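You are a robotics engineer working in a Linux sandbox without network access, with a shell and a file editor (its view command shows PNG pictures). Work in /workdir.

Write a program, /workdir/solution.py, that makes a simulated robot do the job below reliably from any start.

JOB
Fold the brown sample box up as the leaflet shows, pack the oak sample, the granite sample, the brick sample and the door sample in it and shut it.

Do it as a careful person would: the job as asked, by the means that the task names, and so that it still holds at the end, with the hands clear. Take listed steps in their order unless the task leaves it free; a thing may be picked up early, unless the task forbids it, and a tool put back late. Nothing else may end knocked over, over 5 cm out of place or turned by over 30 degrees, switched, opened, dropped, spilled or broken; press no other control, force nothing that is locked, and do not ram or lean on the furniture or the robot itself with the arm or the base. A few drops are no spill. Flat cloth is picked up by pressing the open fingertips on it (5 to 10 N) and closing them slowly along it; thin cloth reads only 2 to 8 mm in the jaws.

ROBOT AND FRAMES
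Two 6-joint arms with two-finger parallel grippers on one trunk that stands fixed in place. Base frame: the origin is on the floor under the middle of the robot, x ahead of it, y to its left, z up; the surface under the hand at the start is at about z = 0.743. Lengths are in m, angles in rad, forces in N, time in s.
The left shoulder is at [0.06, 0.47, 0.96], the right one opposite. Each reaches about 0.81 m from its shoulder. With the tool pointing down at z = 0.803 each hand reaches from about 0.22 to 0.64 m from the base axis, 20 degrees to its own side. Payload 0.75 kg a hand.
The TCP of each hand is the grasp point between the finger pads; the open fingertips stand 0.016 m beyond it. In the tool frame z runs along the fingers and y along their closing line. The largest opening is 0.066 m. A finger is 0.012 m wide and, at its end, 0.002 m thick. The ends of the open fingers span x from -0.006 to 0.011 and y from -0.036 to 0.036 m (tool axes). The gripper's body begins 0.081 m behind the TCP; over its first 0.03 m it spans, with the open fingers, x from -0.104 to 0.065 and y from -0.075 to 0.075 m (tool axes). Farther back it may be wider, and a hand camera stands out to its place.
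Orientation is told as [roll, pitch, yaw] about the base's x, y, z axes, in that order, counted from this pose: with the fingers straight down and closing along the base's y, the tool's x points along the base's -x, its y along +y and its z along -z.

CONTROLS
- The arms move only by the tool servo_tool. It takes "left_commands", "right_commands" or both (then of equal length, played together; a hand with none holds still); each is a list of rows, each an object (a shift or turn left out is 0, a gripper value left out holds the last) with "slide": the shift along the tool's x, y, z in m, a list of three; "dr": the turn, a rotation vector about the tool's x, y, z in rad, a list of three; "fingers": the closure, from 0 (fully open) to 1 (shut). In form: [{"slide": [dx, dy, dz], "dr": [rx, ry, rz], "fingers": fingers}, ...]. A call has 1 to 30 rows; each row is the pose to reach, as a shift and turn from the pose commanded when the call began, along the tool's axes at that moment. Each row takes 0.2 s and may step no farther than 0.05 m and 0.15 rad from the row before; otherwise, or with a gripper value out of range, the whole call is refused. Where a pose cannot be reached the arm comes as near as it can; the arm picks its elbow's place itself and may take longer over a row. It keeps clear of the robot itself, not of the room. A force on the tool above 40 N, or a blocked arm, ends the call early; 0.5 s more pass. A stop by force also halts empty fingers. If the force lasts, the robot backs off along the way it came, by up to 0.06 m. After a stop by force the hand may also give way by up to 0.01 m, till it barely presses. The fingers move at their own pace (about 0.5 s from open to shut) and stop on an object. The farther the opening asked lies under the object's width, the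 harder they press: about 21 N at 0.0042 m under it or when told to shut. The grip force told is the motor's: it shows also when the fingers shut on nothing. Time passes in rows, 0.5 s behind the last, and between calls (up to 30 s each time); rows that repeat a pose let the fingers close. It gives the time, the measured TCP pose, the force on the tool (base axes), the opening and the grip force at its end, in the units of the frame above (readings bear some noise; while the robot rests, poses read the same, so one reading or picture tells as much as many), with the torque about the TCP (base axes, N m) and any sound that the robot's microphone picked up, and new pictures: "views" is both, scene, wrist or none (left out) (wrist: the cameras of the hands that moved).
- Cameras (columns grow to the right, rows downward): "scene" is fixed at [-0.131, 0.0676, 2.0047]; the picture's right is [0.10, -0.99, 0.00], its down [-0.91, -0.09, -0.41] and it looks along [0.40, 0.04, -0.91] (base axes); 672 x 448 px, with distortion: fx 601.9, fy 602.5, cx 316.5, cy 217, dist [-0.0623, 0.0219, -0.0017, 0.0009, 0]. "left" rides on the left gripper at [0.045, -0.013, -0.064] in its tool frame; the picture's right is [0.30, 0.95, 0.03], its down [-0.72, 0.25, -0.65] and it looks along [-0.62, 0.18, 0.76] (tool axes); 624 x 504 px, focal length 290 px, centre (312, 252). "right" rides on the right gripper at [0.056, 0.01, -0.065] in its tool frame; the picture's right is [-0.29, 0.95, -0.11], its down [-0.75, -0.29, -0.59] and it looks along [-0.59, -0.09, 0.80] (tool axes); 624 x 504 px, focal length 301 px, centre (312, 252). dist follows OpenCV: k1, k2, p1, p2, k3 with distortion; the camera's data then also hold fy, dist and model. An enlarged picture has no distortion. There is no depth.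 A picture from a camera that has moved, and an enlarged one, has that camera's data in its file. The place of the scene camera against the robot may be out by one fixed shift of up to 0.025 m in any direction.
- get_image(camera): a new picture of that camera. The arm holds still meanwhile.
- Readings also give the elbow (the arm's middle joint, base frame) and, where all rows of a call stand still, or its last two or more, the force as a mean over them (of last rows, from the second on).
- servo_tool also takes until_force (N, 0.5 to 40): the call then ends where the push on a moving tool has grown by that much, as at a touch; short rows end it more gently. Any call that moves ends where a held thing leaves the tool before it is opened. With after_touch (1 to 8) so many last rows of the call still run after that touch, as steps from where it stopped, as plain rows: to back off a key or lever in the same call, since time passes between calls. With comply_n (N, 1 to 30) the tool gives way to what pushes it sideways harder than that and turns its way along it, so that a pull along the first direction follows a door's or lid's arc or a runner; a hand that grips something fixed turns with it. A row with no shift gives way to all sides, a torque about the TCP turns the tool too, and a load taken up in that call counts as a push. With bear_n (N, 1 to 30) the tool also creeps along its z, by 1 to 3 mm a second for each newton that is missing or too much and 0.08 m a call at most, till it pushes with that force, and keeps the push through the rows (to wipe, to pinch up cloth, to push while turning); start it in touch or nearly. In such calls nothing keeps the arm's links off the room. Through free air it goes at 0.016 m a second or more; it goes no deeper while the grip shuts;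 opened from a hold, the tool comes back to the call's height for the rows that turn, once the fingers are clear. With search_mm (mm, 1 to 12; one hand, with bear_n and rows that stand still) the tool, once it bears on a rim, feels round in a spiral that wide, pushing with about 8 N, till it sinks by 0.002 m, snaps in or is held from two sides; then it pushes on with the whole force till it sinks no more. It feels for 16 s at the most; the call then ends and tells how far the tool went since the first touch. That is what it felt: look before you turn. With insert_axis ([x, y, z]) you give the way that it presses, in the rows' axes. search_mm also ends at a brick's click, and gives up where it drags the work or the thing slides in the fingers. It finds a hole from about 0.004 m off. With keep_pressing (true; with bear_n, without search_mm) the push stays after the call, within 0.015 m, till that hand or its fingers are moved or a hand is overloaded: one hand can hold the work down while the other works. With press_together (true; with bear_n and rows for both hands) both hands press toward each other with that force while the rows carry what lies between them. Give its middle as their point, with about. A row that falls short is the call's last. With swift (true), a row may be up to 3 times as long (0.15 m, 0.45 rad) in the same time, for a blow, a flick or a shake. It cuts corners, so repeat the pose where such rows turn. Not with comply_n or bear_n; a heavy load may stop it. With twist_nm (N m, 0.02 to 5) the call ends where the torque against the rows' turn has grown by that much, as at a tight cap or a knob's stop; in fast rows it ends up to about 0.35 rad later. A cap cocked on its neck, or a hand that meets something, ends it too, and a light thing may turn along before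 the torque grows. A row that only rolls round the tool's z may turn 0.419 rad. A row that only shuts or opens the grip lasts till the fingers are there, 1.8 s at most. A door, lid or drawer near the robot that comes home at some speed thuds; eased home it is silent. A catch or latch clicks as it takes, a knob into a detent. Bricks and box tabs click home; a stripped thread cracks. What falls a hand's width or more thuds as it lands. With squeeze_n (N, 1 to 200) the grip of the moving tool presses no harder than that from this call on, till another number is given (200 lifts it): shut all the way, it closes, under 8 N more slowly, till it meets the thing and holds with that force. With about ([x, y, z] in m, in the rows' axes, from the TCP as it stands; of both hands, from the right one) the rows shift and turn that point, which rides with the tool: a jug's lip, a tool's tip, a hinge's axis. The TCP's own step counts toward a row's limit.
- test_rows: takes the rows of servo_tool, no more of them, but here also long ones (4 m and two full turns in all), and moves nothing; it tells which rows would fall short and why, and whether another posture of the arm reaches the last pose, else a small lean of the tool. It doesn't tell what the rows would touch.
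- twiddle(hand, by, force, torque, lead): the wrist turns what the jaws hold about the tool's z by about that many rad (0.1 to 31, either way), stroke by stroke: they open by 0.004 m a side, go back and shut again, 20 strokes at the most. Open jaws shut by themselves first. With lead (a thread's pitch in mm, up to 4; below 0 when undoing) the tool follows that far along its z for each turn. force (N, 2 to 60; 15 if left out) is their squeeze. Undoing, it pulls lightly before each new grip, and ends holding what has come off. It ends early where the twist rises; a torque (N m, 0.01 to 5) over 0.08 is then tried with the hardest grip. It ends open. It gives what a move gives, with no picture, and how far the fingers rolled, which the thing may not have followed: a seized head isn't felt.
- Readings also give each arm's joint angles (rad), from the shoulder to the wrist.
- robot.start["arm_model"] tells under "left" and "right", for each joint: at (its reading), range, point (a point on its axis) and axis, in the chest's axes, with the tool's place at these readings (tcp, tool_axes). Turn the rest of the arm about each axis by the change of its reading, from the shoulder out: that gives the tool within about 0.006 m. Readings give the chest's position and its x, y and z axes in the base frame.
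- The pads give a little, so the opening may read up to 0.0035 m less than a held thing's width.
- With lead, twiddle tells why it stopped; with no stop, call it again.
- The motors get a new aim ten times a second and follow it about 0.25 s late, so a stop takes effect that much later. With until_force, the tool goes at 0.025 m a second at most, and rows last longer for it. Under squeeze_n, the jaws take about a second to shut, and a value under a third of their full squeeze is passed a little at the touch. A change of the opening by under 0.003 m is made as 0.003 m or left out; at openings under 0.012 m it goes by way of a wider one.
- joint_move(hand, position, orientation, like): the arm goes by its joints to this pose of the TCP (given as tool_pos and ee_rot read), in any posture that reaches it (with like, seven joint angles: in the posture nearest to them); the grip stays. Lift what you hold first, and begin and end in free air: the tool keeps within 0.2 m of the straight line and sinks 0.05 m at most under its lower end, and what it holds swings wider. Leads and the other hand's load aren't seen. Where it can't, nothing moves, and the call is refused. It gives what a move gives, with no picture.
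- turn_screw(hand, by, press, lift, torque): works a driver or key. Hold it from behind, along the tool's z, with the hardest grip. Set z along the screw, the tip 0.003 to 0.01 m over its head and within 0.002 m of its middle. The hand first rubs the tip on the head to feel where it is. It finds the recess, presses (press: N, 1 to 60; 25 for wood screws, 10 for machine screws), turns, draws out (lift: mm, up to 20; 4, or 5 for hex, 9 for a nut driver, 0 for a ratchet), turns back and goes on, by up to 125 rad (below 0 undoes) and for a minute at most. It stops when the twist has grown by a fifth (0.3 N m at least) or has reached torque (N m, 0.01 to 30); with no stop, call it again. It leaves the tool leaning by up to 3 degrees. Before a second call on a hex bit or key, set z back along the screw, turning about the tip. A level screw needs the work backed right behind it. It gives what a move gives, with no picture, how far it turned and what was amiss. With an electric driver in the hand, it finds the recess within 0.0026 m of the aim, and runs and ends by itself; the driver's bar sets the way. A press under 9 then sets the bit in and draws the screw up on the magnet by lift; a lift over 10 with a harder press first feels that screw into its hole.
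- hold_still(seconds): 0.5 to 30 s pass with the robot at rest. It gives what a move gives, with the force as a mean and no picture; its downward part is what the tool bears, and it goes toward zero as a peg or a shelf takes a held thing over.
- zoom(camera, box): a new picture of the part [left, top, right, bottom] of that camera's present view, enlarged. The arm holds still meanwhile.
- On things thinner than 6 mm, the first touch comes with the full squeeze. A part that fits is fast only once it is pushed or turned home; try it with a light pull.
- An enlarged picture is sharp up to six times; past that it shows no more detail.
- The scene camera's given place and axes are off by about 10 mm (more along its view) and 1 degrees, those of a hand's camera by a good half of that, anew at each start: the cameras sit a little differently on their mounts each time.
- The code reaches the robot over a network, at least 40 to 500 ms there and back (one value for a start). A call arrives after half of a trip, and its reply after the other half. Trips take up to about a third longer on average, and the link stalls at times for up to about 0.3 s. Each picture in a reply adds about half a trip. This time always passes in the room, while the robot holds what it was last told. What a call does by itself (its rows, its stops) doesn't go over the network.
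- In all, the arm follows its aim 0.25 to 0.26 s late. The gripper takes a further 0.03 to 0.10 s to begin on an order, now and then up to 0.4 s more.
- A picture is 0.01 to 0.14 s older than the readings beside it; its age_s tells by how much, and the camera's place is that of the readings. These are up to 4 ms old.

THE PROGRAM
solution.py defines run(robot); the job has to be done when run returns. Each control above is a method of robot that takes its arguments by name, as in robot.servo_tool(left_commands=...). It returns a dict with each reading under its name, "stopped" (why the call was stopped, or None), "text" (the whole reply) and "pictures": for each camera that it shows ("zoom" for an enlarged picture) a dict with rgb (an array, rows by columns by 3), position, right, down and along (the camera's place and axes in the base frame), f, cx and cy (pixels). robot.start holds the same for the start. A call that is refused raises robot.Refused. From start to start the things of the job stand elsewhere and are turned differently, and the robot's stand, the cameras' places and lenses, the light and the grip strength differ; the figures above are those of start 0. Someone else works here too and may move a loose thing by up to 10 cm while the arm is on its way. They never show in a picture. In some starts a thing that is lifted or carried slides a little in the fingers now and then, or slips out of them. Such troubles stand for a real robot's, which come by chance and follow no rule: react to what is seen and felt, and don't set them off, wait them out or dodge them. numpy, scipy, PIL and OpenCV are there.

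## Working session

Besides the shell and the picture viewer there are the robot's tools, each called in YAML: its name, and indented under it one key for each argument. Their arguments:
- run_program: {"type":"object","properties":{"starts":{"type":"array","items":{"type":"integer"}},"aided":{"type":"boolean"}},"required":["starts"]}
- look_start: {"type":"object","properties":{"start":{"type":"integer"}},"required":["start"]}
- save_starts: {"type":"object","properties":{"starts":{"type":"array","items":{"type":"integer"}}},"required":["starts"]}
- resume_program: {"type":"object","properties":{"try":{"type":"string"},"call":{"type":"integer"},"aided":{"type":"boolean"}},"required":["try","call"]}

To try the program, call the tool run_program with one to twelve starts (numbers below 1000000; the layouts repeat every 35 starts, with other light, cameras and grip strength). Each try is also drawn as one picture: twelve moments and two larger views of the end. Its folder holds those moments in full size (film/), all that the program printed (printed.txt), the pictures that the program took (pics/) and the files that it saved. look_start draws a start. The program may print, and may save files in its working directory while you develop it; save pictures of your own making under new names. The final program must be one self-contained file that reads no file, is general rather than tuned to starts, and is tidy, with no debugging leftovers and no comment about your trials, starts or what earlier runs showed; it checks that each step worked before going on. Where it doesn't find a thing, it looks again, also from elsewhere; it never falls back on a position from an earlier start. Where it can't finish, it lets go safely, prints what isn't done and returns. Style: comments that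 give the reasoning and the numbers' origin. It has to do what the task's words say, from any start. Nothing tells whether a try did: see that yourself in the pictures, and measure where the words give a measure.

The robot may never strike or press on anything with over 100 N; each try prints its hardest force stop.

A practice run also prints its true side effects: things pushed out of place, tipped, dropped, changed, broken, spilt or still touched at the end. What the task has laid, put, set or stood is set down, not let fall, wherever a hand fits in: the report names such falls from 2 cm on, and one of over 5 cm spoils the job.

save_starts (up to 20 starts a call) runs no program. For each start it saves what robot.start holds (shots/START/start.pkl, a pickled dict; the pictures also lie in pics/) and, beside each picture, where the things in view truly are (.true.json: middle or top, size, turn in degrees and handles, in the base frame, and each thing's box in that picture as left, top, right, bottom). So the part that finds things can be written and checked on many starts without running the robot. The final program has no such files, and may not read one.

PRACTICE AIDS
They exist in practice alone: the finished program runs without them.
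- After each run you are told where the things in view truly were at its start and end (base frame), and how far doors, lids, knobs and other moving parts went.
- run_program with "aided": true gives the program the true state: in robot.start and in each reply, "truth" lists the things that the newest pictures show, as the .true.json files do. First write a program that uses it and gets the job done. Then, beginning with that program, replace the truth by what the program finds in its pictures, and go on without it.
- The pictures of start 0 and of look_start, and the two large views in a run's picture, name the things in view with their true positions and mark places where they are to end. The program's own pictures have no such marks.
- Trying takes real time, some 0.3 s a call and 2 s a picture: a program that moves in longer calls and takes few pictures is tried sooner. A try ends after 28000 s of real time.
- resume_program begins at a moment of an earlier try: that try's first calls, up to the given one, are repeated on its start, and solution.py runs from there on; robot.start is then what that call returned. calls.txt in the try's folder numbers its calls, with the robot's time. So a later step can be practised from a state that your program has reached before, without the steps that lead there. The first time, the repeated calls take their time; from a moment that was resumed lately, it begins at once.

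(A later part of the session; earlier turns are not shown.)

```bash
cd /workdir && cat dev/prim.py
```

```text
from bot1 import *
from box import *
d2r=np.radians
def pol(r,a,off=0): a=d2r(a); return np.array([r*np.cos(a)+off*np.sin(a),r*np.sin(a)-off*np.cos(a)])
def ht(H,p,a,w=0,s=0,lean=0,flip=1):
    """tool in hinge frame H: point p (u,n mm) is w mm outward of the tool's middle; the hand lies in direction a (deg; 90 upright)"""
    back=np.array([np.cos(d2r(a)),0,np.sin(d2r(a))]); out=np.array([back[2],0,-back[0]])
    return H@tool(np.array([p[0],s,p[1]])-w*out,-(back*np.cos(d2r(lean))+Y*np.sin(d2r(lean))),flip*out)
BODY=np.array([(x,y,z) for x in (-22,22) for y in (-75,75) for z in (-88,-115)]+[(65,y,-80) for y in (-25,25)]+[(-104,y,z) for y in (-22,22) for z in (-125,-150)])/1e3
def solve(b,h,Ts):
    Q=[ik(h,inv(b.cal[h][1])@T@pose(p=-TIP)) for T in Ts]
    return None if any(q is None for q in Q) else np.array(Q)
def cost(b,h,Ts,z0):
    Q=solve(b,h,Ts)
    if Q is None or (Q<LO+.1).any() or (Q>HI-.1).any() or np.abs(np.diff(Q,axis=0)).max(initial=0)>2: return 1e9
    P=np.concatenate([app(T,BODY) for T in Ts])
    if P[:,2].min()<z0+.008 or ((P[:,0]<.175)&(P[:,2]<.84)).any(): return 1e9
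    return max(0,.25-Q[:,4].min())*20+.1*abs(Q[0,5])
def choose(b,h,gen,z0):
    o=sorted((cost(b,h,gen(dict(lean=l,flip=f)),z0)+abs(l)/10,l,f) for l in range(-24,25,3) for f in (1,-1))
    if o[0][1]: print('choose',np.round(o[0],2))
    assert o[0][0]<1e8
    return dict(lean=o[0][1],flip=o[0][2])
def up(T,d): return pose(p=[0,0,d/1e3])@T
def transit(b,h,T,z):
    A=b.aim(h)
    if A[2,3]<z: b.move(h,up(A,1e3*(z-A[2,3])))
    if b.lost: b.hop(h,b.aim(h)); b.lost=False
    G=up(T,max(0,1e3*(z-T[2,3]))); q1=ik(h,inv(b.cal[h][1])@G@pose(p=-TIP))-b.cal[h][0]; q0=b.q[h]; A=b.aim(h)
    n=int(max(np.abs(q1-q0)[[0,1,2,3,4,5]].sum()/0.13,np.linalg.norm(A[:3,3]-G[:3,3])/0.025))+1
    b.follow(h,[pose(b.true(h,q0+(q1-q0)*k/n)[:3,:3],A[:3,3]+(G[:3,3]-A[:3,3])*k/n) for k in range(1,n+1)])
    b.move(h,T)
class Job:
    def __init__(s,robot):
        s.b,s.B=start11(robot); s.z=s.B[2,3]; s.ang={}; s.h='left'
        if s.b.r['t']<.5: s.b.hop('right',tool([330,-300,950])); s.b.hop('left',tool([380,200,900]))
        elif s.b.at('left')[2,3]>s.z+.07: s.b.hop('left',up(s.b.at('left'),15))
        s.see([0,0,0],'start',130)
    def see(s,p,tag='',w=70,wrist=True):
        if wrist: s.ang.update(angles(s.b.pic(s.h)))
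        r=s.b.peek(app(s.B,p),w,tag); s.ang.update(angles(r))
        T={''.join(w[0] for w in o['name'].split()[3:]):o for o in r['truth'] if 'now' in o}; B=tbox(r,s.z); num=den=0
        for n,o in T.items():
            if n in ('rs','ls','fw','bw','l','wt','iw'):
                a=-B[:3,:3]@crease(n)[:3,1]; num+=np.cross(a,o['axis'])[2]; den+=1
        s.B=B@pose(rot(Z,num/max(den,1)))
    def st(s,H,k):
        b=s.b; T=inv(H)@b.at(s.h); o=b.r['left_opening']/2*k['flip']; i_,o_=app(T,[0,-o,0])*1e3,app(T,[0,o,0])*1e3
        return 'in %.1f,%.1f out %.1f,%.1f op %.1f'%(i_[0],i_[2]-1.5,o_[0],o_[2]+1.5,abs(o)*2e3)
    def lift(s,n,top=28,sq=11,fz=18,sv=0,gap=4,a1=140,pull=True):
        b,h=s.b,s.h; H=hinge(s.B,s.ang,n); W=WIDTH[n]; P=(inv(s.B)@H)[:3,3]; op=min(66,W+12); tilt=np.degrees(3.4/W)
        g=lambda k:[ht(H,(W+gap,-1.5),90-tilt,op/2,sv,0,k['flip'])]+[ht(H,pol(W-10,a),a,0,sv,**k) for a in np.linspace(90,a1,12)]
        k=choose(b,h,g,s.z); T0=g(k)[0]; f=k['flip']; ax=-H[:3,1]; b.follow(h,[b.aim(h)],grip=1-op/66,squeeze_n=sq)
        tip=lambda side,T=None:app(b.at(h) if T is None else T,[0,side*f*b.r['left_opening']/2,0])
        transit(b,h,up(T0,20),s.z+.09); b.move(h,up(T0,6),step=.005); b.settle(h,.0015)
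        b.push(h,[0,0,-fz]); b.follow(h,[T0],ff=0,vmax=.007); log=[s.st(H,k)]; zt=tip(1)[2]
        b.follow(h,[T0@pose(p=[0,f*d/1e3,0]) for d in (1,3,4,4,4)],grip=1,ff=0); o=b.r['left_opening']; log.append(s.st(H,k))
        p=tip(1); T=pose(p=p-tip(1,T0))@T0; p*=1e3
        if o*1e3<W-2:
            o2=W+6; T1=about(p,ax,-2)@T; sh=pose(p=[0,-f*(o2/1e3-o)/2,0]); d=tilt-np.degrees(3/o2-(.003-(tip(-1)[2]-zt))/o); T=about(p,ax,d)@T@sh
            b.push(h,[0,0,-fz],[0,f*o/2,0]); b.follow(h,[T1,T1,T1@sh,T1@sh,T1@sh,T],grip=[1,1-o2/66],ff=0)
            b.push(h,[0,0,-fz]); b.follow(h,[T]*6,grip=[1-o2/66]*2+[1],ff=0); o=b.r['left_opening']; log.append(s.st(H,k))
        b.push(h,[0,0,-fz],[0,-f*o/2,0]); p=tip(-1,T)*1e3; R=lambda a:about(p,ax,a)@T
        while ik(h,inv(b.cal[h][1])@R(top)@pose(p=-TIP))[4]<.2 or abs(ik(h,inv(b.cal[h][1])@R(top)@pose(p=-TIP))[3])>1.2: top-=1
        def free(T):
            b.push(h,[0,0,-6],[0,-f*o/2,0]); b.follow(h,[T],ff=0,vmax=.015); o1=b.r['left_opening']; o3=min(.066,o1+.007)
            b.follow(h,[T,T]+[T@pose(p=[0,f*(o3-o)/2*x,0]) for x in (.5,1,1)],grip=[1-x/.066 for x in (o1,o1,(o1+o3)/2,o3)],ff=0); return pose(p=[0,f*(o3-o)/2,0])
        b.follow(h,[R(a) for a in np.linspace(2,top,12)]+[R(top)]*8+[R(a) for a in np.linspace(top,8,5)],ff=0); log.append(s.st(H,k)); assert b.r['left_opening']>.035,log
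        sh=free(R(8)); T=about(p,H[:3,0],-k['lean'])@R(1)
        b.move(h,T@sh,turn=.04,ff=0); b.push(h,[0,0,-fz],[0,-f*o/2,0]); b.follow(h,[T@sh]*2+[T]*4,grip=1,ff=0,vmax=.01); log.append(s.st(H,k))
        b.follow(h,[R(a) for a in np.linspace(2,45,16)]+[R(45)]*10+[R(a) for a in np.linspace(45,18,6)],ff=0); log.append(s.st(H,k))
        free(R(18)); b.push(h,[0,0,0]); b.follow(h,[b.aim(h),up(b.aim(h),10)],vmax=.015); print(top,*log,sep=' | '); s.see(P,'rest',wrist=False)
        if not pull: return
        H=pose(p=Z*(zt-s.z))@hinge(s.B,s.ang,n)
        th=s.ang[n]+(s.ang.get('iw',0)*.88 if n=='wt' else 0); depth=14; aa=np.linspace(th,90,20); ws=3+depth/np.tan(d2r(aa))
        Ts=[ht(H,pol(W,a,1.5)-[0,depth],90,w/2,sv,**k) for a,w in zip(aa,ws)]
        b.move(h,Ts[0],step=.005); b.follow(h,Ts[:1]*3+Ts+Ts[-1:]*2,grip=list(1-np.r_[ws[0]+8,ws[0]+2,ws[0],ws-3]/66),squeeze_n=200); print(s.st(H,k)); s.see(P,'pulled',wrist=False)
        s.held=H,k,W-depth,P,sv
    def over(s,a1=140,top=140,fz=4,hold=20):
        b,h=s.b,s.h; H,k,r,P,sv=s.held; Ts=[ht(H,pol(r,a),a,0,sv,**k) for a in np.linspace(90,a1,18)]
        b.push(h,[0,0,-fz],lock=False); b.follow(h,Ts); s.see(P,'turned',wrist=False)
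        if top>a1:
            w=13; T=lambda a:ht(H,pol(r,a,1.5),min(a1,max(a,90)),w/2,sv,**k)
            b.follow(h,[ht(H,pol(r,a),a1,0,sv,**k) for a in (a1+4,a1+8)])
            b.follow(h,[T(a1+8)]*3+[T(a) for a in np.linspace(a1+10,top,6)]+[T(top)]*hold,grip=1-w/66); s.see(P,'pressed',wrist=False)
            b.push(h,[0,0,0],lock=False); b.follow(h,[T(a) for a in np.linspace(top,100,16)])
        else: b.follow(h,Ts[-1:]*hold+Ts[::-1]+[ht(H,pol(r,80),85,0,sv,**k)]); b.push(h,[0,0,0],lock=False)
        b.follow(h,[b.aim(h)]*2,grip=.4); b.move(h,up(b.aim(h),40)); s.see(P,'rest')
    def drag(s,p,yaw,at=(0,0),fz=4):
        b,h=s.b,s.h; G=pose(rot(Z,d2r(yaw)),[*p,s.z]); L=tool([*at,3]); b.follow(h,[b.aim(h)],grip=0,squeeze_n=11)
        transit(b,h,up(s.B@L,8),s.z+.09); b.push(h,[0,0,-fz]); b.follow(h,[s.B@L],ff=0,vmax=.007); b.move(h,G@L,step=.012,turn=.06)
        b.push(h,[0,0,0]); b.follow(h,[G@L,up(G@L,10),up(G@L,40)],vmax=.015); s.see([0,0,0],'dragged',130)
    def ear(s,n,top=155,r=33,depth=14,fz=2,hold=15):
        b,h=s.b,s.h; H=hinge(s.B,s.ang,n); th=s.ang.get(n,0); sg=np.sign(H[2,1]); P=(inv(s.B)@H)[:3,3]
        T=lambda a,f:H@pose(rot(Y,-d2r(a)))@tool([r,sg*(25-depth),0],-sg*Y,f*Z)
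        f=min((1,-1),key=lambda f:cost(b,h,[T(a,f) for a in np.linspace(th,top,12)],s.z)); b.follow(h,[b.aim(h)],grip=.6)
        transit(b,h,up(T(th,f),30),s.z+.09); b.move(h,T(th,f),step=.008); b.settle(h,.002); b.follow(h,[b.aim(h)]*3,grip=1); b.push(h,[0,0,-fz],lock=False)
        b.follow(h,[T(a,f) for a in np.linspace(th,90,16)]); s.see(P,'half '+n,wrist=False)
        b.follow(h,[T(a,f) for a in np.linspace(95,top,12)]+[T(top,f)]*hold); s.see(P,'turned',wrist=False)
        b.follow(h,[T(a,f) for a in np.linspace(top,92,9)]); b.push(h,[0,0,0],lock=False); b.follow(h,[b.aim(h)]*2); b.follow(h,[b.aim(h)]*2,grip=.5); b.move(h,up(b.aim(h),40)); s.see(P,'rest')
    def carry(s,n,p,yaw,sv=0,depth=20):
        b,h=s.b,s.h; H=hinge(s.B,s.ang,n); th=s.ang[n]; G=pose(rot(Z,d2r(yaw)),[*p,s.z])@inv(s.B)
        g=lambda k:[M@ht(H,pol(WIDTH[n]-depth,th),th+5,0,sv,**k) for M in (np.eye(4),G)]
        A,B=g(choose(b,h,g,s.z)); b.follow(h,[b.aim(h)],grip=.5); transit(b,h,up(A,35),s.z+.09); b.move(h,A,step=.008); b.follow(h,[A]*3,grip=1)
        b.move(h,B,step=.012,turn=.06); b.follow(h,[B]*2,grip=.5); b.move(h,up(B,45)); s.see([0,0,0],'carried',130)
    def wall(s,a1=142,a2=160):
        b,h=s.b,s.h; H,k,r,P,sv=s.held; B=s.B.copy(); P=[0,-.09,.03]
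        T=lambda fw,ab:ht(hinge(B,dict(fw=fw,wt=(ab-fw)/2),'iw'),pol(r,(ab-fw)/2),(ab-fw)/2,0,sv,**k)
        T=lambda fw,ab:ht(hinge(B,dict(fw=fw,wt=ab-fw-10),'iw'),pol(r,10),10,0,sv,**k); f0=s.ang['fw']; a0=f0+s.ang['wt']+s.ang['iw']
        b.push(h,[0,0,-2],lock=False); b.follow(h,[T(f0,a) for a in np.linspace(a0,a1,8)]); s.see(P,'curled',wrist=False)
        for j in range(3): b.follow(h,[T(f0+(92-f0)*x,a1+(a2-a1)*x) for x in np.linspace(j/3,(j+1)/3,8)]); s.see(P,'raised',wrist=False)
        b.follow(h,[T(92,a2)]*20); s.see(P,'raised',wrist=False)
        b.push(h,[0,0,0],lock=False); b.follow(h,[T(92-37*x,a2-25*x) for x in np.linspace(0,1,10)]); b.follow(h,[b.aim(h)]*2,grip=.4); b.move(h,b.aim(h)@pose(p=[0,0,-.03])); s.see(P,'rest')
    def roll(s,rho=40):
        b,h=s.b,s.h; B=s.B.copy(); P=[0,-.09,.03]; f0=s.ang['fw']; a0=f0+s.ang['wt']+s.ang['iw']
        def T(fw,ab,t,slack,k):
            wt=np.interp(ab-fw,[0,150,180],[0,10,70]); F=frames(dict(fw=fw,wt=wt,iw=ab-fw-wt)); p=app(F['iw'],[0,-.1435-rho/1e3,0])*1e3; c=app(F['wt'],[0,-.1435,0] if wt<15 else [0,-.1365,0])*1e3
            z=np.array([0,np.sin(d2r(t)),-np.cos(d2r(t))]); out=np.array([0,z[2],-z[1]]); w=min(66,(c-p)@out+slack)
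            return B@tool(p+out*w/2,z,k['flip']*out),1-w/66
        K=[(f0,a0-10,15,25),(f0+10,172,15,10),(75,200,8,4),(88,230,0,1),(90,268,0,0)]
        S=[[a+(np.array(c)-a)*x for x in np.linspace(0,1,13)[1:]] for a,c in zip(np.array(K),K[1:])]
        k=choose(b,h,lambda k:[T(*x,k)[0] for x in K],s.z); T0,g=T(*K[0],k); b.follow(h,[b.aim(h)],grip=g); transit(b,h,T0,s.z+.12); b.settle(h,.002)
        for seg in S:
            Ts,gs=zip(*[T(*x,k) for x in seg]); r=b.follow(h,list(Ts),grip=list(gs)); print([l for l in r['text'].split('\n') if 'sound' in l or 'click' in l]); s.see(P,'roll')
        r=b.follow(h,[b.aim(h)]*4,grip=1,squeeze_n=8); print([l for l in r['text'].split('\n') if 'sound' in l or 'click' in l]); s.see(P,'pinched')
        b.push(h,[0,0,-20],lock=False); r=b.follow(h,[up(b.aim(h),-4)]*3,vmax=.007); print([l for l in r['text'].split('\n') if 'sound' in l or 'click' in l]); s.see(P,'pressed'); b.push(h,[0,0,0],lock=False); b.follow(h,[up(b.aim(h),4)],vmax=.01)
        b.follow(h,[b.aim(h)]*3,grip=.6); s.see(P,'open'); b.move(h,up(b.aim(h),70)); s.see(P,'rest')
    def grab(s,n,depth=14,sv=0):
        b,h=s.b,s.h; H=hinge(s.B,s.ang,n); th=s.ang[n]; r=WIDTH[n]-depth
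        g=lambda k:[ht(H,pol(r+30,th),th,0,sv,**k),ht(H,pol(r,th),th,0,sv,**k)]
        k=choose(b,h,g,s.z); A,B=g(k); b.follow(h,[b.aim(h)],grip=.5); transit(b,h,A,s.z+.11); b.move(h,B,step=.008); b.follow(h,[B]*3,grip=1,squeeze_n=200)
        s.held=H,k,r,(inv(s.B)@H)[:3,3],sv
    def rear(s,t0,t1,fz=18,sq=14):
        b,h=s.b,s.h; H=hinge(s.B,s.ang,'fw'); th=s.ang['fw']; P=[0,-.09,.02]
        a=(66+4-1.5-62*np.cos(d2r(th-t0)))/np.cos(d2r(t0)); a_true=a-4
        T=lambda t,w,k,z=0:ht(H,(-a,1.5+z),90+t,-w/2,0,**k)
        k=choose(b,h,lambda k:[T(t,60,k) for t in np.linspace(t0,t1,8)],s.z); f=k['flip']
        b.follow(h,[b.aim(h)],grip=0,squeeze_n=sq); out=pose(p=H[:3,0]*.018)
        transit(b,h,out@T(t0,66,k,30),s.z+.11); b.move(h,out@T(t0,66,k,4),step=.008); b.settle(h,.0015); b.move(h,T(t0,66,k,4),step=.004)
        b.push(h,[0,0,-fz],[0,-f*.033,0]); b.follow(h,[T(t0,66,k)],ff=0,vmax=.007); log=[s.st(H,k)]
        ts=np.linspace(t0,t1,20); ths=np.minimum(91,ts+np.degrees(np.arcsin(np.clip(np.sin(d2r(th-t0))+a_true/62*(np.sin(d2r(ts))-np.sin(d2r(t0))),0,1))))
        ws=a_true*np.cos(d2r(ts))+62*np.cos(d2r(ths-ts))+1.5; n=min(20,(ths<91).sum()+1); ts,ws=ts[:n],ws[:n]; print(np.round(ths[n-1]),ts[-1],ws[-1])
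        Ts=[T(t,w-2,k) for t,w in zip(ts,ws)]; g=list(1-(ws-7)/66)
        b.follow(h,Ts[:1]*4,grip=g[0],ff=0); log.append(s.st(H,k))
        b.follow(h,Ts+Ts[-1:]*20,grip=g,ff=0); log.append(s.st(H,k)); s.see(P,'held',wrist=False)
        b.push(h,[0,0,-6],[0,-f*.033,0]); b.follow(h,Ts[:n//2:-1],ff=0,vmax=.015); t=ts[n//2]; b.follow(h,[T(t,66,k)]*2,grip=0,ff=0)
        b.push(h,[0,0,0]); b.follow(h,[T(t,66,k),T(t,66,k,5)],vmax=.015); b.move(h,pose(p=H[:3,0]*.005)@T(t,66,k,5)@pose(p=[0,0,-.09])); print(*log,sep=' | '); s.see(P,'rest')
    def roll2(s,sq=6):
        b,h=s.b,s.h; B=s.B.copy(); P=[0,-.09,.03]; f0=s.ang['fw']; wt=s.ang['wt']; a0=f0+wt+s.ang['iw']
        def T(fw,ab,k,d=10,t=None):
            F=frames(dict(fw=fw,wt=wt,iw=ab-fw-wt)); p=app(F['iw'],[0,-.169,.0015])*1e3; t=ab-180 if t is None else t
            z=np.array([0,-np.sin(d2r(t)),-np.cos(d2r(t))]); out=np.array([0,z[2],-z[1]])
            return B@tool(p+z*d,z,k['flip']*out)
        K=[(f0,a0),(f0+5,f0+5+112),(70,182),(92,200),(92,230)]
        k=choose(b,h,lambda k:[T(*x,k) for x in K],s.z); b.follow(h,[b.aim(h)],grip=0,squeeze_n=sq); transit(b,h,T(*K[0],k,-15),s.z+.13); b.settle(h,.0015); b.move(h,T(*K[0],k),step=.005); b.follow(h,[b.aim(h)]*6,grip=1); s.see(P,'gripped')
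        for a,c in zip(np.array(K),K[1:]):
            b.follow(h,[T(*(a+(c-a)*x),k) for x in np.linspace(0,1,10)[1:]]); s.see(P,'roll',wrist=False)
    def sample(s,n):
        return next(o for o in s.b.pic('scene')['truth'] if o['name']==n+' sample')
    def shift(s,h,n,p,yaw,dz=0):
        b=s.b; o=s.sample(n); c=np.array([*o['centre'][:2],s.z+.005]); ya=o['yaw']
        def T(c,ya):
            az=np.degrees(np.arctan2(c[1]-SH[h][1],c[0]-SH[h][0])); ya=(ya-az+90)%180-90+az
            return tool(np.array(c)*1e3,-Z,rot(Z,d2r(ya))@Y)
        A,B=T(c,ya),T([*p,s.z+.005+dz],yaw); b.follow(h,[b.aim(h)],grip=0); transit(b,h,up(A,40),s.z+.12); b.move(h,A,step=.008); b.settle(h,.002); b.follow(h,[A]*4,grip=1,squeeze_n=200); print(b.r[h+'_opening'])
        transit(b,h,up(B,20),s.z+.12); b.move(h,B,step=.005); b.follow(h,[B]*3,grip=0); b.move(h,up(B,100))
    def wall2(s,rel=70):
        b,h=s.b,s.h; H,k,r,P,sv=s.held; B=s.B.copy(); P=[0,-.09,.03]
        T=lambda fw,rel:ht(hinge(B,dict(fw=fw,wt=4),'iw'),pol(r,rel),rel,0,sv,**k); a0=s.ang['iw']
        for j in range(3): b.follow(h,[T(94*x,a0+(rel-a0)*x) for x in np.linspace(j/3,(j+1)/3,8)]); s.see(P,'raised',wrist=False)
        b.follow(h,[T(94,rel)]*20); s.see(P,'raised',wrist=False)
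        b.follow(h,[T(94-40*x,rel) for x in np.linspace(0,1,10)]); b.follow(h,[b.aim(h)]*2,grip=.4); b.move(h,b.aim(h)@pose(p=[0,0,-.03])); s.see(P,'rest')
    def noise(s,r):
        l=[l for l in r['text'].split('\n') if 'sound' in l or 'click' in l or 'heard' in l]
< truncated lines 175-191 >
... r=b.follow(h,[up(b.aim(h),-4)]*6,vmax=.007); s.see(P,'pressed'); s.noise(r); b.push(h,[0,0,0],lock=False); b.follow(h,[up(b.aim(h),4)],vmax=.01)
        b.follow(h,[b.aim(h)]*3,grip=.6); s.see(P,'open'); b.move(h,up(b.aim(h),70)); s.see(P,'rest')
    def keys(s,T,K,P,n=10,grip=None,**kw):
        b,h=s.b,s.h
        for a,c in zip(K,K[1:]):
            Ts=[]
            for x in np.linspace(0,1,n+1)[1:]:
                v=np.array(a)+np.subtract(c,a)*x; b.push(h,[0,0,-v[-1]],lock=False); Ts+=b.path(h,[T(*v[:-1])])
            r=b.play({h:Ts},{} if grip is None else {h:grip},**kw); s.see(P,'key',wrist=False); s.noise(r)
    def roll4(s,sq=26):
        b,h=s.b,s.h; H=hinge(s.B,s.ang,'fw'); P=[0,-.09,.03]; f0=s.ang['fw']; a0=f0+s.ang['wt']+s.ang['iw']
        T=lambda fw,a,w,d,k:ht(H,pol(62,min(fw,90))-[max(0,fw-90),0]+pol(-d,a,1.5),a,w/2,0,**k)
        K=[(f0,a0-90,54,12,0),(f0+5,78,54,12,6),(88,98,54,12,18),(100,80,54,12,20),(108,88,54,12,20),(108,120,54,12,14),(108,100,45,34,10),(108,90,25,56,12),(108,90,9,57,12)]
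        k=choose(b,h,lambda k:[T(*x[:4],k) for x in K],s.z); b.follow(h,[b.aim(h)],grip=0,squeeze_n=sq)
        transit(b,h,T(*K[0][:3],-12,k),s.z+.12); b.settle(h,.0015); b.move(h,T(*K[0][:4],k),step=.005); b.follow(h,[b.aim(h)]*4,grip=1); s.see(P,'gripped',wrist=False)
        s.keys(lambda *v:T(*v,k),K[:6],P,grip=1); s.keys(lambda *v:T(*v,k),K[5:],P,grip=1,squeeze_n=14)
        s.keys(lambda *v:T(*v,k),[K[-1],(108,90,9,60,25),(108,90,9,57,0)],P,n=5)
        b.follow(h,[b.aim(h)]*3,grip=.7); s.see(P,'open'); b.move(h,up(b.aim(h),90)); s.see(P,'rest')
    def tip(s,side,n,top,sv,lean,depth=24,hold=15,back=None):
        b,h=s.b,s.h; H=hinge(s.B,s.ang,side); C=hinge(s.B,s.ang,n); th=s.ang[side]; P=(inv(s.B)@C)[:3,3]
        T=lambda a,f,th=90:about(C[:3,3]*1e3,C[:3,1],a)@ht(H,pol(55.5-depth,th),th,0,sv,lean,f)
        c={f:cost(b,h,[T(a,f) for a in np.linspace(0,top,10)],s.z) for f in (1,-1)}; f=min(c,key=lambda f:c[f]+100*(T(0,f)[2,0]>0)); print(c,f)
        b.follow(h,[b.aim(h)],grip=.6); transit(b,h,up(T(0,f,th),35),s.z+.09); b.move(h,T(0,f,th),step=.008); b.follow(h,[T(0,f,th)]*3,grip=1,squeeze_n=200); b.move(h,T(0,f))
        b.follow(h,[T(a,f) for a in np.linspace(0,top,15)]+[T(top,f)]*hold); s.see(P,'tipped',130,wrist=False)
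        b.follow(h,[T(a,f) for a in np.linspace(top,0,15)]); b.follow(h,[b.aim(h)]*2,grip=.6); b.move(h,up(b.aim(h),60)); s.see(P,'rest',130)
    def front(s):
        b,h=s.b,s.h; H=hinge(s.B,s.ang,'fw'); P=[0,-.09,.03]; f0=s.ang['fw']; r=42; L=114.5-r
        w=lambda fw,a:L*np.sin(d2r(a-fw))+3
        T=lambda fw,a,slack,k:ht(H,pol(r,fw,-1.5)+[0,2],a,-w(fw,a)/2,0,**k)
        K=[(f0,f0+32,18),(f0,f0+32,0),(70,85,0),(94,96,-3)]
        k=choose(b,h,lambda k:[T(*x,k) for x in K],s.z); G=lambda fw,a,slack:min(1,1-(w(fw,a)+slack)/66)
        T0=T(*K[0],k); b.follow(h,[b.aim(h)],grip=G(*K[0]),squeeze_n=14); transit(b,h,pose(p=H[:3,:3]@rot(Y,-d2r(f0))@[.0,0,0])@T0@pose(p=[0,0,-.07]),s.z+.13); b.move(h,T0,step=.008)
        for a,c in zip(np.array(K),K[1:]):
            V=[a+(c-a)*x for x in np.linspace(0,1,11)[1:]]; b.follow(h,[T(*v,k) for v in V],grip=[G(*v) for v in V]); s.see(P,'wrench',wrist=False)
        b.follow(h,[b.aim(h)]*15); b.follow(h,[T(a,a,0,k) for a in np.linspace(94,56,10)]); b.follow(h,[b.aim(h)]*2,grip=.7)
        O=lambda fw,ab,rho,a,w,side:ht(H,pol(62,fw)+pol(rho,ab,1.5),a,side*w/2,0,**k)
        b.move(h,O(56,56,34,56,3,1),step=.01); s.see(P,'regrip',wrist=False); b.follow(h,[b.aim(h)]*3,grip=1,squeeze_n=200)
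        def go(K,side,shut=False):
            for a,c in zip(np.array(K),K[1:]):
                Ts=[];g=[]
                for x in np.linspace(0,1,11)[1:]:
                    v=a+(c-a)*x; b.push(h,[0,0,-v[5]],lock=False); Ts+=b.path(h,[O(*v[:5],side)]); g.append(1 if shut else 1-v[4]/66)
                r=b.play({h:Ts},{h:g}); s.see(P,'roll %s'%(c,),wrist=False); s.noise(r)
        go([(56,56,34,56,3,0),(92,100,34,100,3,1),(92,152,34,152,3,2)],1,True)
        go([(92,152,34,152,3,2),(92,165,34,145,28,4),(92,180,34,80,34,4),(92,185,34,80,0,4)],1)
        go([(92,185,34,80,0,4),(92,185,34,100,0,4),(92,190,34,100,48,4),(92,225,34,92,38,5),(90,255,36,90,20,5),(90,268,40,90,9,5)],-1)
        r=b.follow(h,[b.aim(h)]*4,grip=1); s.see(P,'pinched'); s.noise(r)
        b.push(h,[0,0,-22],lock=False); r=b.follow(h,[up(b.aim(h),-4)]*6,vmax=.007); s.see(P,'pressed'); s.noise(r); b.push(h,[0,0,0],lock=False); b.follow(h,[up(b.aim(h),4)],vmax=.01)
        b.follow(h,[b.aim(h)]*3,grip=.6); s.see(P,'open'); b.move(h,up(b.aim(h),70)); s.see(P,'rest')
    def tip2(s,side='ls',a0=108,a1=46,fz=16):
        b,h=s.b,s.h; H=hinge(s.B,s.ang,side); C=hinge(s.B,s.ang,'fw'); th=s.ang[side]; P=(inv(s.B)@C)[:3,3]+[0,0,.04]
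        sv=(inv(C)@H)[1,3]*1e3
        def T(t,a,d,f):
            c,sn=np.cos(d2r(t)),np.sin(d2r(t)); pin=np.array([-16*c+41*sn+d,16*sn+41*c]); back=np.array([np.cos(d2r(a)),0,np.sin(d2r(a))])
            return C@tool(np.array([pin[0],sv,pin[1]])-13*back,-back,f*Y)
        K=[(0,a0,0,0),(20,a0-35,15,3),(45,a0-55,30,fz),(70,a1,35,fz),(92,a1,35,8),(92,a1,35,8),(92,a1,35,8),(50,a1+42,35,0),(0,a1+92,35,0)]
        c={f:cost(b,h,[T(*k[:3],f) for k in K],s.z) for f in (1,-1)}; f=min(c,key=c.get); print(c)
        A=about(H[:3,3]*1e3,H[:3,1],90-th)@T(0,a0,0,f)
        b.follow(h,[b.aim(h)],grip=.6); transit(b,h,up(A,40),s.z+.09); b.move(h,A,step=.008); b.settle(h,.0015); b.follow(h,[A]*3,grip=1,squeeze_n=200); b.move(h,T(0,a0,0,f))
        s.keys(lambda *v:T(*v,f),K,P,n=8); b.follow(h,[b.aim(h)]*2,grip=.6); b.move(h,up(b.aim(h),60)); s.see(P,'rest',130)
    def front2(s):
        b,h=s.b,s.h; H=hinge(s.B,s.ang,'fw'); P=[0,-.09,.03]; f0=s.ang['fw']+s.ang.get('wt',0)/2
        O=lambda fw,ab,rho,a,w,d,side,k:ht(H,pol(55,fw)+pol(7,min(ab,170))+pol(rho,ab,1.5)-[d,0],a,side*w/2,0,**k)
        k=choose(b,h,lambda k:[O(*v,1,k) for v in [(f0,f0,64,f0,3,0),(f0,f0,34,f0,3,0),(70,70,34,70,3,0),(92,100,34,100,3,0),(92,130,34,130,3,0),(92,152,34,152,3,0)]],s.z)
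        b.follow(h,[b.aim(h)],grip=.6); transit(b,h,O(f0,f0,66,f0,3,0,1,k),s.z+.13); b.move(h,O(f0,f0,14,f0,3,0,1,k),step=.008); b.settle(h,.0015); b.follow(h,[b.aim(h)]*3,grip=1,squeeze_n=200)
        def go(K,side,shut=False):
            for a,c in zip(np.array(K),K[1:]):
                Ts=[];g=[]
                for x in np.linspace(0,1,11)[1:]:
                    v=a+(c-a)*x; b.push(h,[0,0,-v[6]],lock=False); Ts+=b.path(h,[O(*v[:6],side,k)]); g.append(1 if shut else 1-v[4]/66)
                r=b.play({h:Ts},{h:g}); s.see(P,'%s'%(c,),wrist=False); s.noise(r)
        go([(f0,f0,14,f0,3,0,0),(92,100,14,100,3,-20,1),(92,148,14,148,3,-10,6)],1,True)
        go([(92,148,14,148,3,-10,6),(92,168,14,140,32,0,12),(92,185,14,110,54,5,18),(92,198,14,78,54,5,22),(92,198,14,78,20,6,22)],1)
        go([(92,180,34,78,20,6,22),(92,193,34,115,20,6,5),(92,193,34,110,66,8,5),(92,210,34,90,66,8,6),(92,215,34,90,40,8,6),(92,228,35,90,32,8,5),(90,255,38,90,19,8,5),(90,268,42,90,10,8,5)],-1)
        r=b.follow(h,[b.aim(h)]*4,grip=1); s.see(P,'pinched'); s.noise(r)
        b.push(h,[0,0,-22],lock=False); r=b.follow(h,[up(b.aim(h),-4)]*6,vmax=.007); s.see(P,'pressed'); s.noise(r); b.push(h,[0,0,0],lock=False); b.follow(h,[up(b.aim(h),4)],vmax=.01)
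        b.follow(h,[b.aim(h)]*3,grip=0); s.see(P,'open'); b.move(h,up(b.aim(h),70)); s.see(P,'rest')
    def cop(s,f):
        b,h=s.b,s.h; T=b.at(h); F=np.array(b.r[h+'_ft_force']); M=np.array(b.r[h+'_torque'])-np.cross(T[:3,2]*.016,F); y=T[:3,1]*f
        return M@np.cross(y,Z)/max(F[2],12)/(b.r[h+'_opening']/2)
    def lift2(s,n,top=45,sq=15,fz=24,sv=0,gap=4.5,a1=140):
        b,h=s.b,s.h; H=hinge(s.B,s.ang,n); W=WIDTH[n]; P=(inv(s.B)@H)[:3,3]; op=min(66,W+14); t=np.degrees(-3/op)-1; ax=-H[:3,1]
        def T(t,k,w=op,a=op-W-gap):
            p=app(H,[-a/1e3,sv/1e3,.0015])*1e3; return about(p,ax,t)@ht(H,(-a,1.5),90,-w/2,sv,**k)
        g=lambda k:[T(x,k) for x in np.linspace(t,top,8)]
        k=choose(b,h,g,s.z); f=k['flip']; b.follow(h,[b.aim(h)],grip=1-op/66,squeeze_n=sq)
        transit(b,h,up(T(t,k),20),s.z+.09); b.move(h,up(T(t,k),7),step=.005); b.settle(h,.0015)
        b.push(h,[0,0,-fz]); b.follow(h,[T(t,k)],ff=0,vmax=.007); log=[]
        for i in range(8):
            c=s.cop(f); log.append('t%.1f c%.2f'%(t,c))
            if c<-.35: break
            t+=.6+.6*(c+.35); b.follow(h,[T(t,k)],ff=0)
        log.append(s.st(H,k)); b.push(h,-fz*Z-4*H[:3,0]); w=op-gap; G=1-(W-3)/66
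        b.follow(h,[T(t,k,x) for x in (op-1,op-3,w,w,w)],grip=G,ff=0); log.append(s.st(H,k)); w=b.r[h+'_opening']*1e3
        b.follow(h,[T(x,k,w,op-W-gap+x/15) for x in np.linspace(t,top,12)]+[T(top,k,w,op-W-gap+3)]*8,ff=0); log.append(s.st(H,k)); print(*log,sep=' | '); s.see(P,'top',wrist=False)
        b.follow(h,[b.aim(h)]*2,grip=max(0,1-(b.r[h+'_opening']*1e3+6)/66)); b.push(h,[0,0,0]); b.follow(h,[b.aim(h),up(b.aim(h),10),up(b.aim(h),30)],vmax=.015); s.see(P,'rest',wrist=False)
    def pull(s,n,sv=0,a1=140):
        b,h=s.b,s.h; H=hinge(s.B,s.ang,n); W=WIDTH[n]; P=(inv(s.B)@H)[:3,3]; th=s.ang[n]; assert th>12
        depth=min(14,W*np.sin(d2r(th))); aa=np.linspace(th,90,20); ws=3+depth/np.tan(d2r(aa))
        g=lambda k:[ht(H,pol(W,a,1.5)-[0,depth],90,w/2,sv,**k) for a,w in zip(aa,ws)]
        k=choose(b,h,lambda k:g(k)[::6]+[ht(H,pol(W-10,a),a,0,sv,**k) for a in np.linspace(90,a1,12)],s.z); Ts=g(k)
        b.follow(h,[b.aim(h)],grip=max(0,1-(ws[0]+12)/66),squeeze_n=200); transit(b,h,up(Ts[0],22),s.z+.04); b.settle(h,.0015)
        b.move(h,Ts[0],step=.005); b.follow(h,Ts[:1]*3+Ts+Ts[-1:]*2,grip=list(1-np.r_[ws[0]+8,ws[0]+2,ws[0],ws-3]/66)); print(s.st(H,k)); s.see(P,'pulled',wrist=False)
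        s.held=H,k,W-depth,P,sv
    def back(s,top=94):
        b,h=s.b,s.h; H=hinge(s.B,s.ang,'fw'); C=hinge(s.B,s.ang,'bw'); P=[0,.08,.06]
        T=lambda t,k:about(C[:3,3]*1e3,C[:3,1],t)@ht(H,(-3.5,25),90,0,0,**k)
        k=choose(b,h,lambda k:[T(t,k) for t in np.linspace(0,top,10)],s.z); A=T(0,k); print(solve(b,h,[T(top,k)]))
        b.follow(h,[b.aim(h)],grip=.5,squeeze_n=200); transit(b,h,up(A,45),s.z+.09); b.move(h,A,step=.008); b.follow(h,[A]*3,grip=1)
        s.keys(lambda t:T(t,k),[(0,2),(45,3),(top,3),(top,3),(45,1),(0,0)],P,n=12); b.follow(h,[b.aim(h)]*2,grip=.5); b.move(h,up(b.aim(h),70)); s.see(P,'rest',130)
    def shut(s):
        b,h=s.b,s.h; H=hinge(s.B,s.ang,'bw'); P=[0,0,.09]; b0=s.ang['bw']; A0=b0+s.ang.get('l',0)
        def T(bw,A,a,w,d,k):
            c=pol(55.1,bw)+pol(153.5,A,1.5); return ht(H,c+pol(-d,max(a,A)),a,w/2,0,**k)
        K=[(b0-3,A0-3,75,66,20,0),(70,70,105,66,20,0),(96,96,125,66,20,1),(96,120,125,66,22,2),(96,140,125,66,22,3),(94,158,120,66,20,3),(92,168,115,66,18,4),(92,180,110,66,14,8),(92,181,110,66,14,20)]
        k=choose(b,h,lambda k:[T(*v[:5],k) for v in K],s.z); A=T(*K[0][:5],k)
        b.follow(h,[b.aim(h)],grip=0); transit(b,h,A@pose(p=[0,0,-.065]),s.z+.19); b.move(h,A,step=.01)
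        s.keys(lambda *v:T(*v,k),K,P); b.push(h,[0,0,0],lock=False); b.move(h,up(b.aim(h),90)); s.see(P,'rest',110)
    def over2(s,top=168,a1=135):
        b,h=s.b,s.h; H,k,r,P,sv=s.held
        T=lambda th,a,w:ht(H,pol(r,th,1.5),a,w/2,sv,**k)
        def go(K,shut=False,n=8):
            Ts=[];g=[]
            for a,c in zip(np.array(K),K[1:]):
                for x in np.linspace(0,1,n+1)[1:]:
                    v=a+(c-a)*x; b.push(h,[0,0,-v[3]],lock=False); Ts+=b.path(h,[T(*v[:3])]); g.append(1 if shut else 1-v[2]/66)
            r=b.play({h:Ts},{h:g}); s.see(P,'%s'%(c,),wrist=False); s.noise(r)
        go([(90,90,3,0),(a1+6,a1,3,4)],True,14)
        go([(a1+6,a1,3,4),(a1+10,a1-15,20,7),(150,100,24,8),(top,92,24,8),(top,92,24,8)])
        go([(top,92,24,8),(140,100,24,5),(120,110,20,2),(98,98,20,0)]); b.move(h,up(b.aim(h),40)); s.see(P,'rest')
    def pack(s):
        b,h=s.b,s.h; b.hop('right',tool([330,-300,950]))
        for n,p in (('brick',(-39,35)),('granite',(39,35)),('door',(39,-29)),('oak',(-39,-29))):
            transit(b,h,tool([380,200,900]),s.z+.15)
            if n=='oak':
                o=s.sample(n); R=rot(Z,d2r(o['yaw'])); T=lambda c,R:tool([*c,s.z*1e3+6],R@[.6,0,-.8],R@Y); A=T(np.array(o['centre'][:2])*1e3,R); B=T([360,-10],R); r='right'
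                transit(b,r,up(A,40),s.z+.12); b.move(r,A,step=.008); b.settle(r,.002); b.follow(r,[A]*4,grip=1); transit(b,r,up(B,20),s.z+.12); b.move(r,B,step=.005); b.follow(r,[B]*3,grip=0); b.move(r,up(B,100))
            else: s.shift('right',n,(.36,-.01),0)
            transit(b,'right',tool([330,-250,900]),s.z+.15)
            for t in range(2):
                o=s.sample(n); ya=(o['yaw']+90)%180-90; A=tool([*np.array(o['centre'][:2])*1e3,s.z*1e3+7],-Z,rot(Z,d2r(ya))@Y); B=s.B@tool([*p,10])
                b.follow(h,[b.aim(h)],grip=0); transit(b,h,up(A,40),s.z+.12); b.move(h,A,step=.008); b.settle(h,.002); b.follow(h,[A]*4,grip=1); w=b.r['left_opening']
                if w>.02: break
                print('miss',n); b.move(h,up(A,100))
            transit(b,h,up(B,65),s.z+.12); b.settle(h,.0015); b.move(h,B,step=.008); b.follow(h,[B]*3,grip=1-(w+.006)/.066); b.move(h,up(B,100),step=.01)
    def go(s,T,K,P,n=10,see=True,**kw):
        b,h=s.b,s.h; Ts=[];g=[]
        for a,c in zip(np.array(K,float),K[1:]):
            for x in np.linspace(0,1,n+1)[1:]:
                v=a+(c-a)*x; b.push(h,[0,0,-v[-1]],lock=False); M,w=T(*v[:-1]); Ts+=b.path(h,[M]); g.append(np.clip(1-w/66,0,1))
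            if see or c is K[-1]: r=b.play({h:Ts},{h:g},**kw); s.see(P,'%s'%(c,),wrist=see==2); s.noise(r); Ts=[];g=[]
    def shut2(s,d1=30,d2=35,top=108,late=False):
        b,h=s.b,s.h; H=hinge(s.B,s.ang,'bw'); P=[0,-.03,.09]; b0=s.ang['bw']; A0=b0+s.ang.get('l',0); f0=s.ang['lf']
        def T(bw,A,a,w,d,k):
            c=pol(55.1,bw)+pol(153.5,A,1.5); return ht(H,c+pol(-d,max(a,A)),a,w/2,0,**k),w
        def V(A,lf,k,slack=0):
            v=pol(d1,A)+pol(d2,A+lf); return T(88,A,np.degrees(np.arctan2(v[1],v[0]))%360-90,np.hypot(*v)+slack,d1,k)
        K=[(b0-3,A0-3,75,66,d1-2,0),(70,70,105,66,d1-2,0),(96,96,125,66,d1-2,1),(96,120,125,66,d1,2),(94,138,115,66,d1,2),(91,150,150+f0/2-92,66,d1,2)]
        k=choose(b,h,lambda k:[T(*v[:5],k)[0] for v in K],s.z); A=T(*K[0][:5],k)[0]
        if late: K=[(91,127,110,66,16,0),(91,138,110,66,16,0),(91,150,86,66,16,2),(89,150,88,58,d1,2)]; b.move(h,T(*K[0][:5],k)[0],step=.003)
        else: b.follow(h,[b.aim(h)],grip=0); transit(b,h,A@pose(p=[0,0,-.08]),s.z+.19); b.move(h,A,step=.01)
        s.go(lambda *v:T(*v,k),K,P,see=False)
        s.go(lambda A,lf:V(A,lf,k),[(150,f0,2),(152,85,2),(154,top,2),(165,top,2)],P,see=1); v=pol(d1,165)+pol(d2,165+top); a=np.degrees(np.arctan2(v[1],v[0]))%360-90
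        s.go(lambda *v:T(*v,k),[(88,165,a,np.hypot(*v),d1,2),(88,167,115,44,d1,4),(88,174,100,55,d1,5),(90,181,100,60,d1,12)],P)
        b.push(h,[0,0,0],lock=False); b.move(h,up(b.aim(h),90),step=.008); s.see(P,'rest',110); s.b.robot.hold_still(seconds=10); s.see(P,'rest',110)
```

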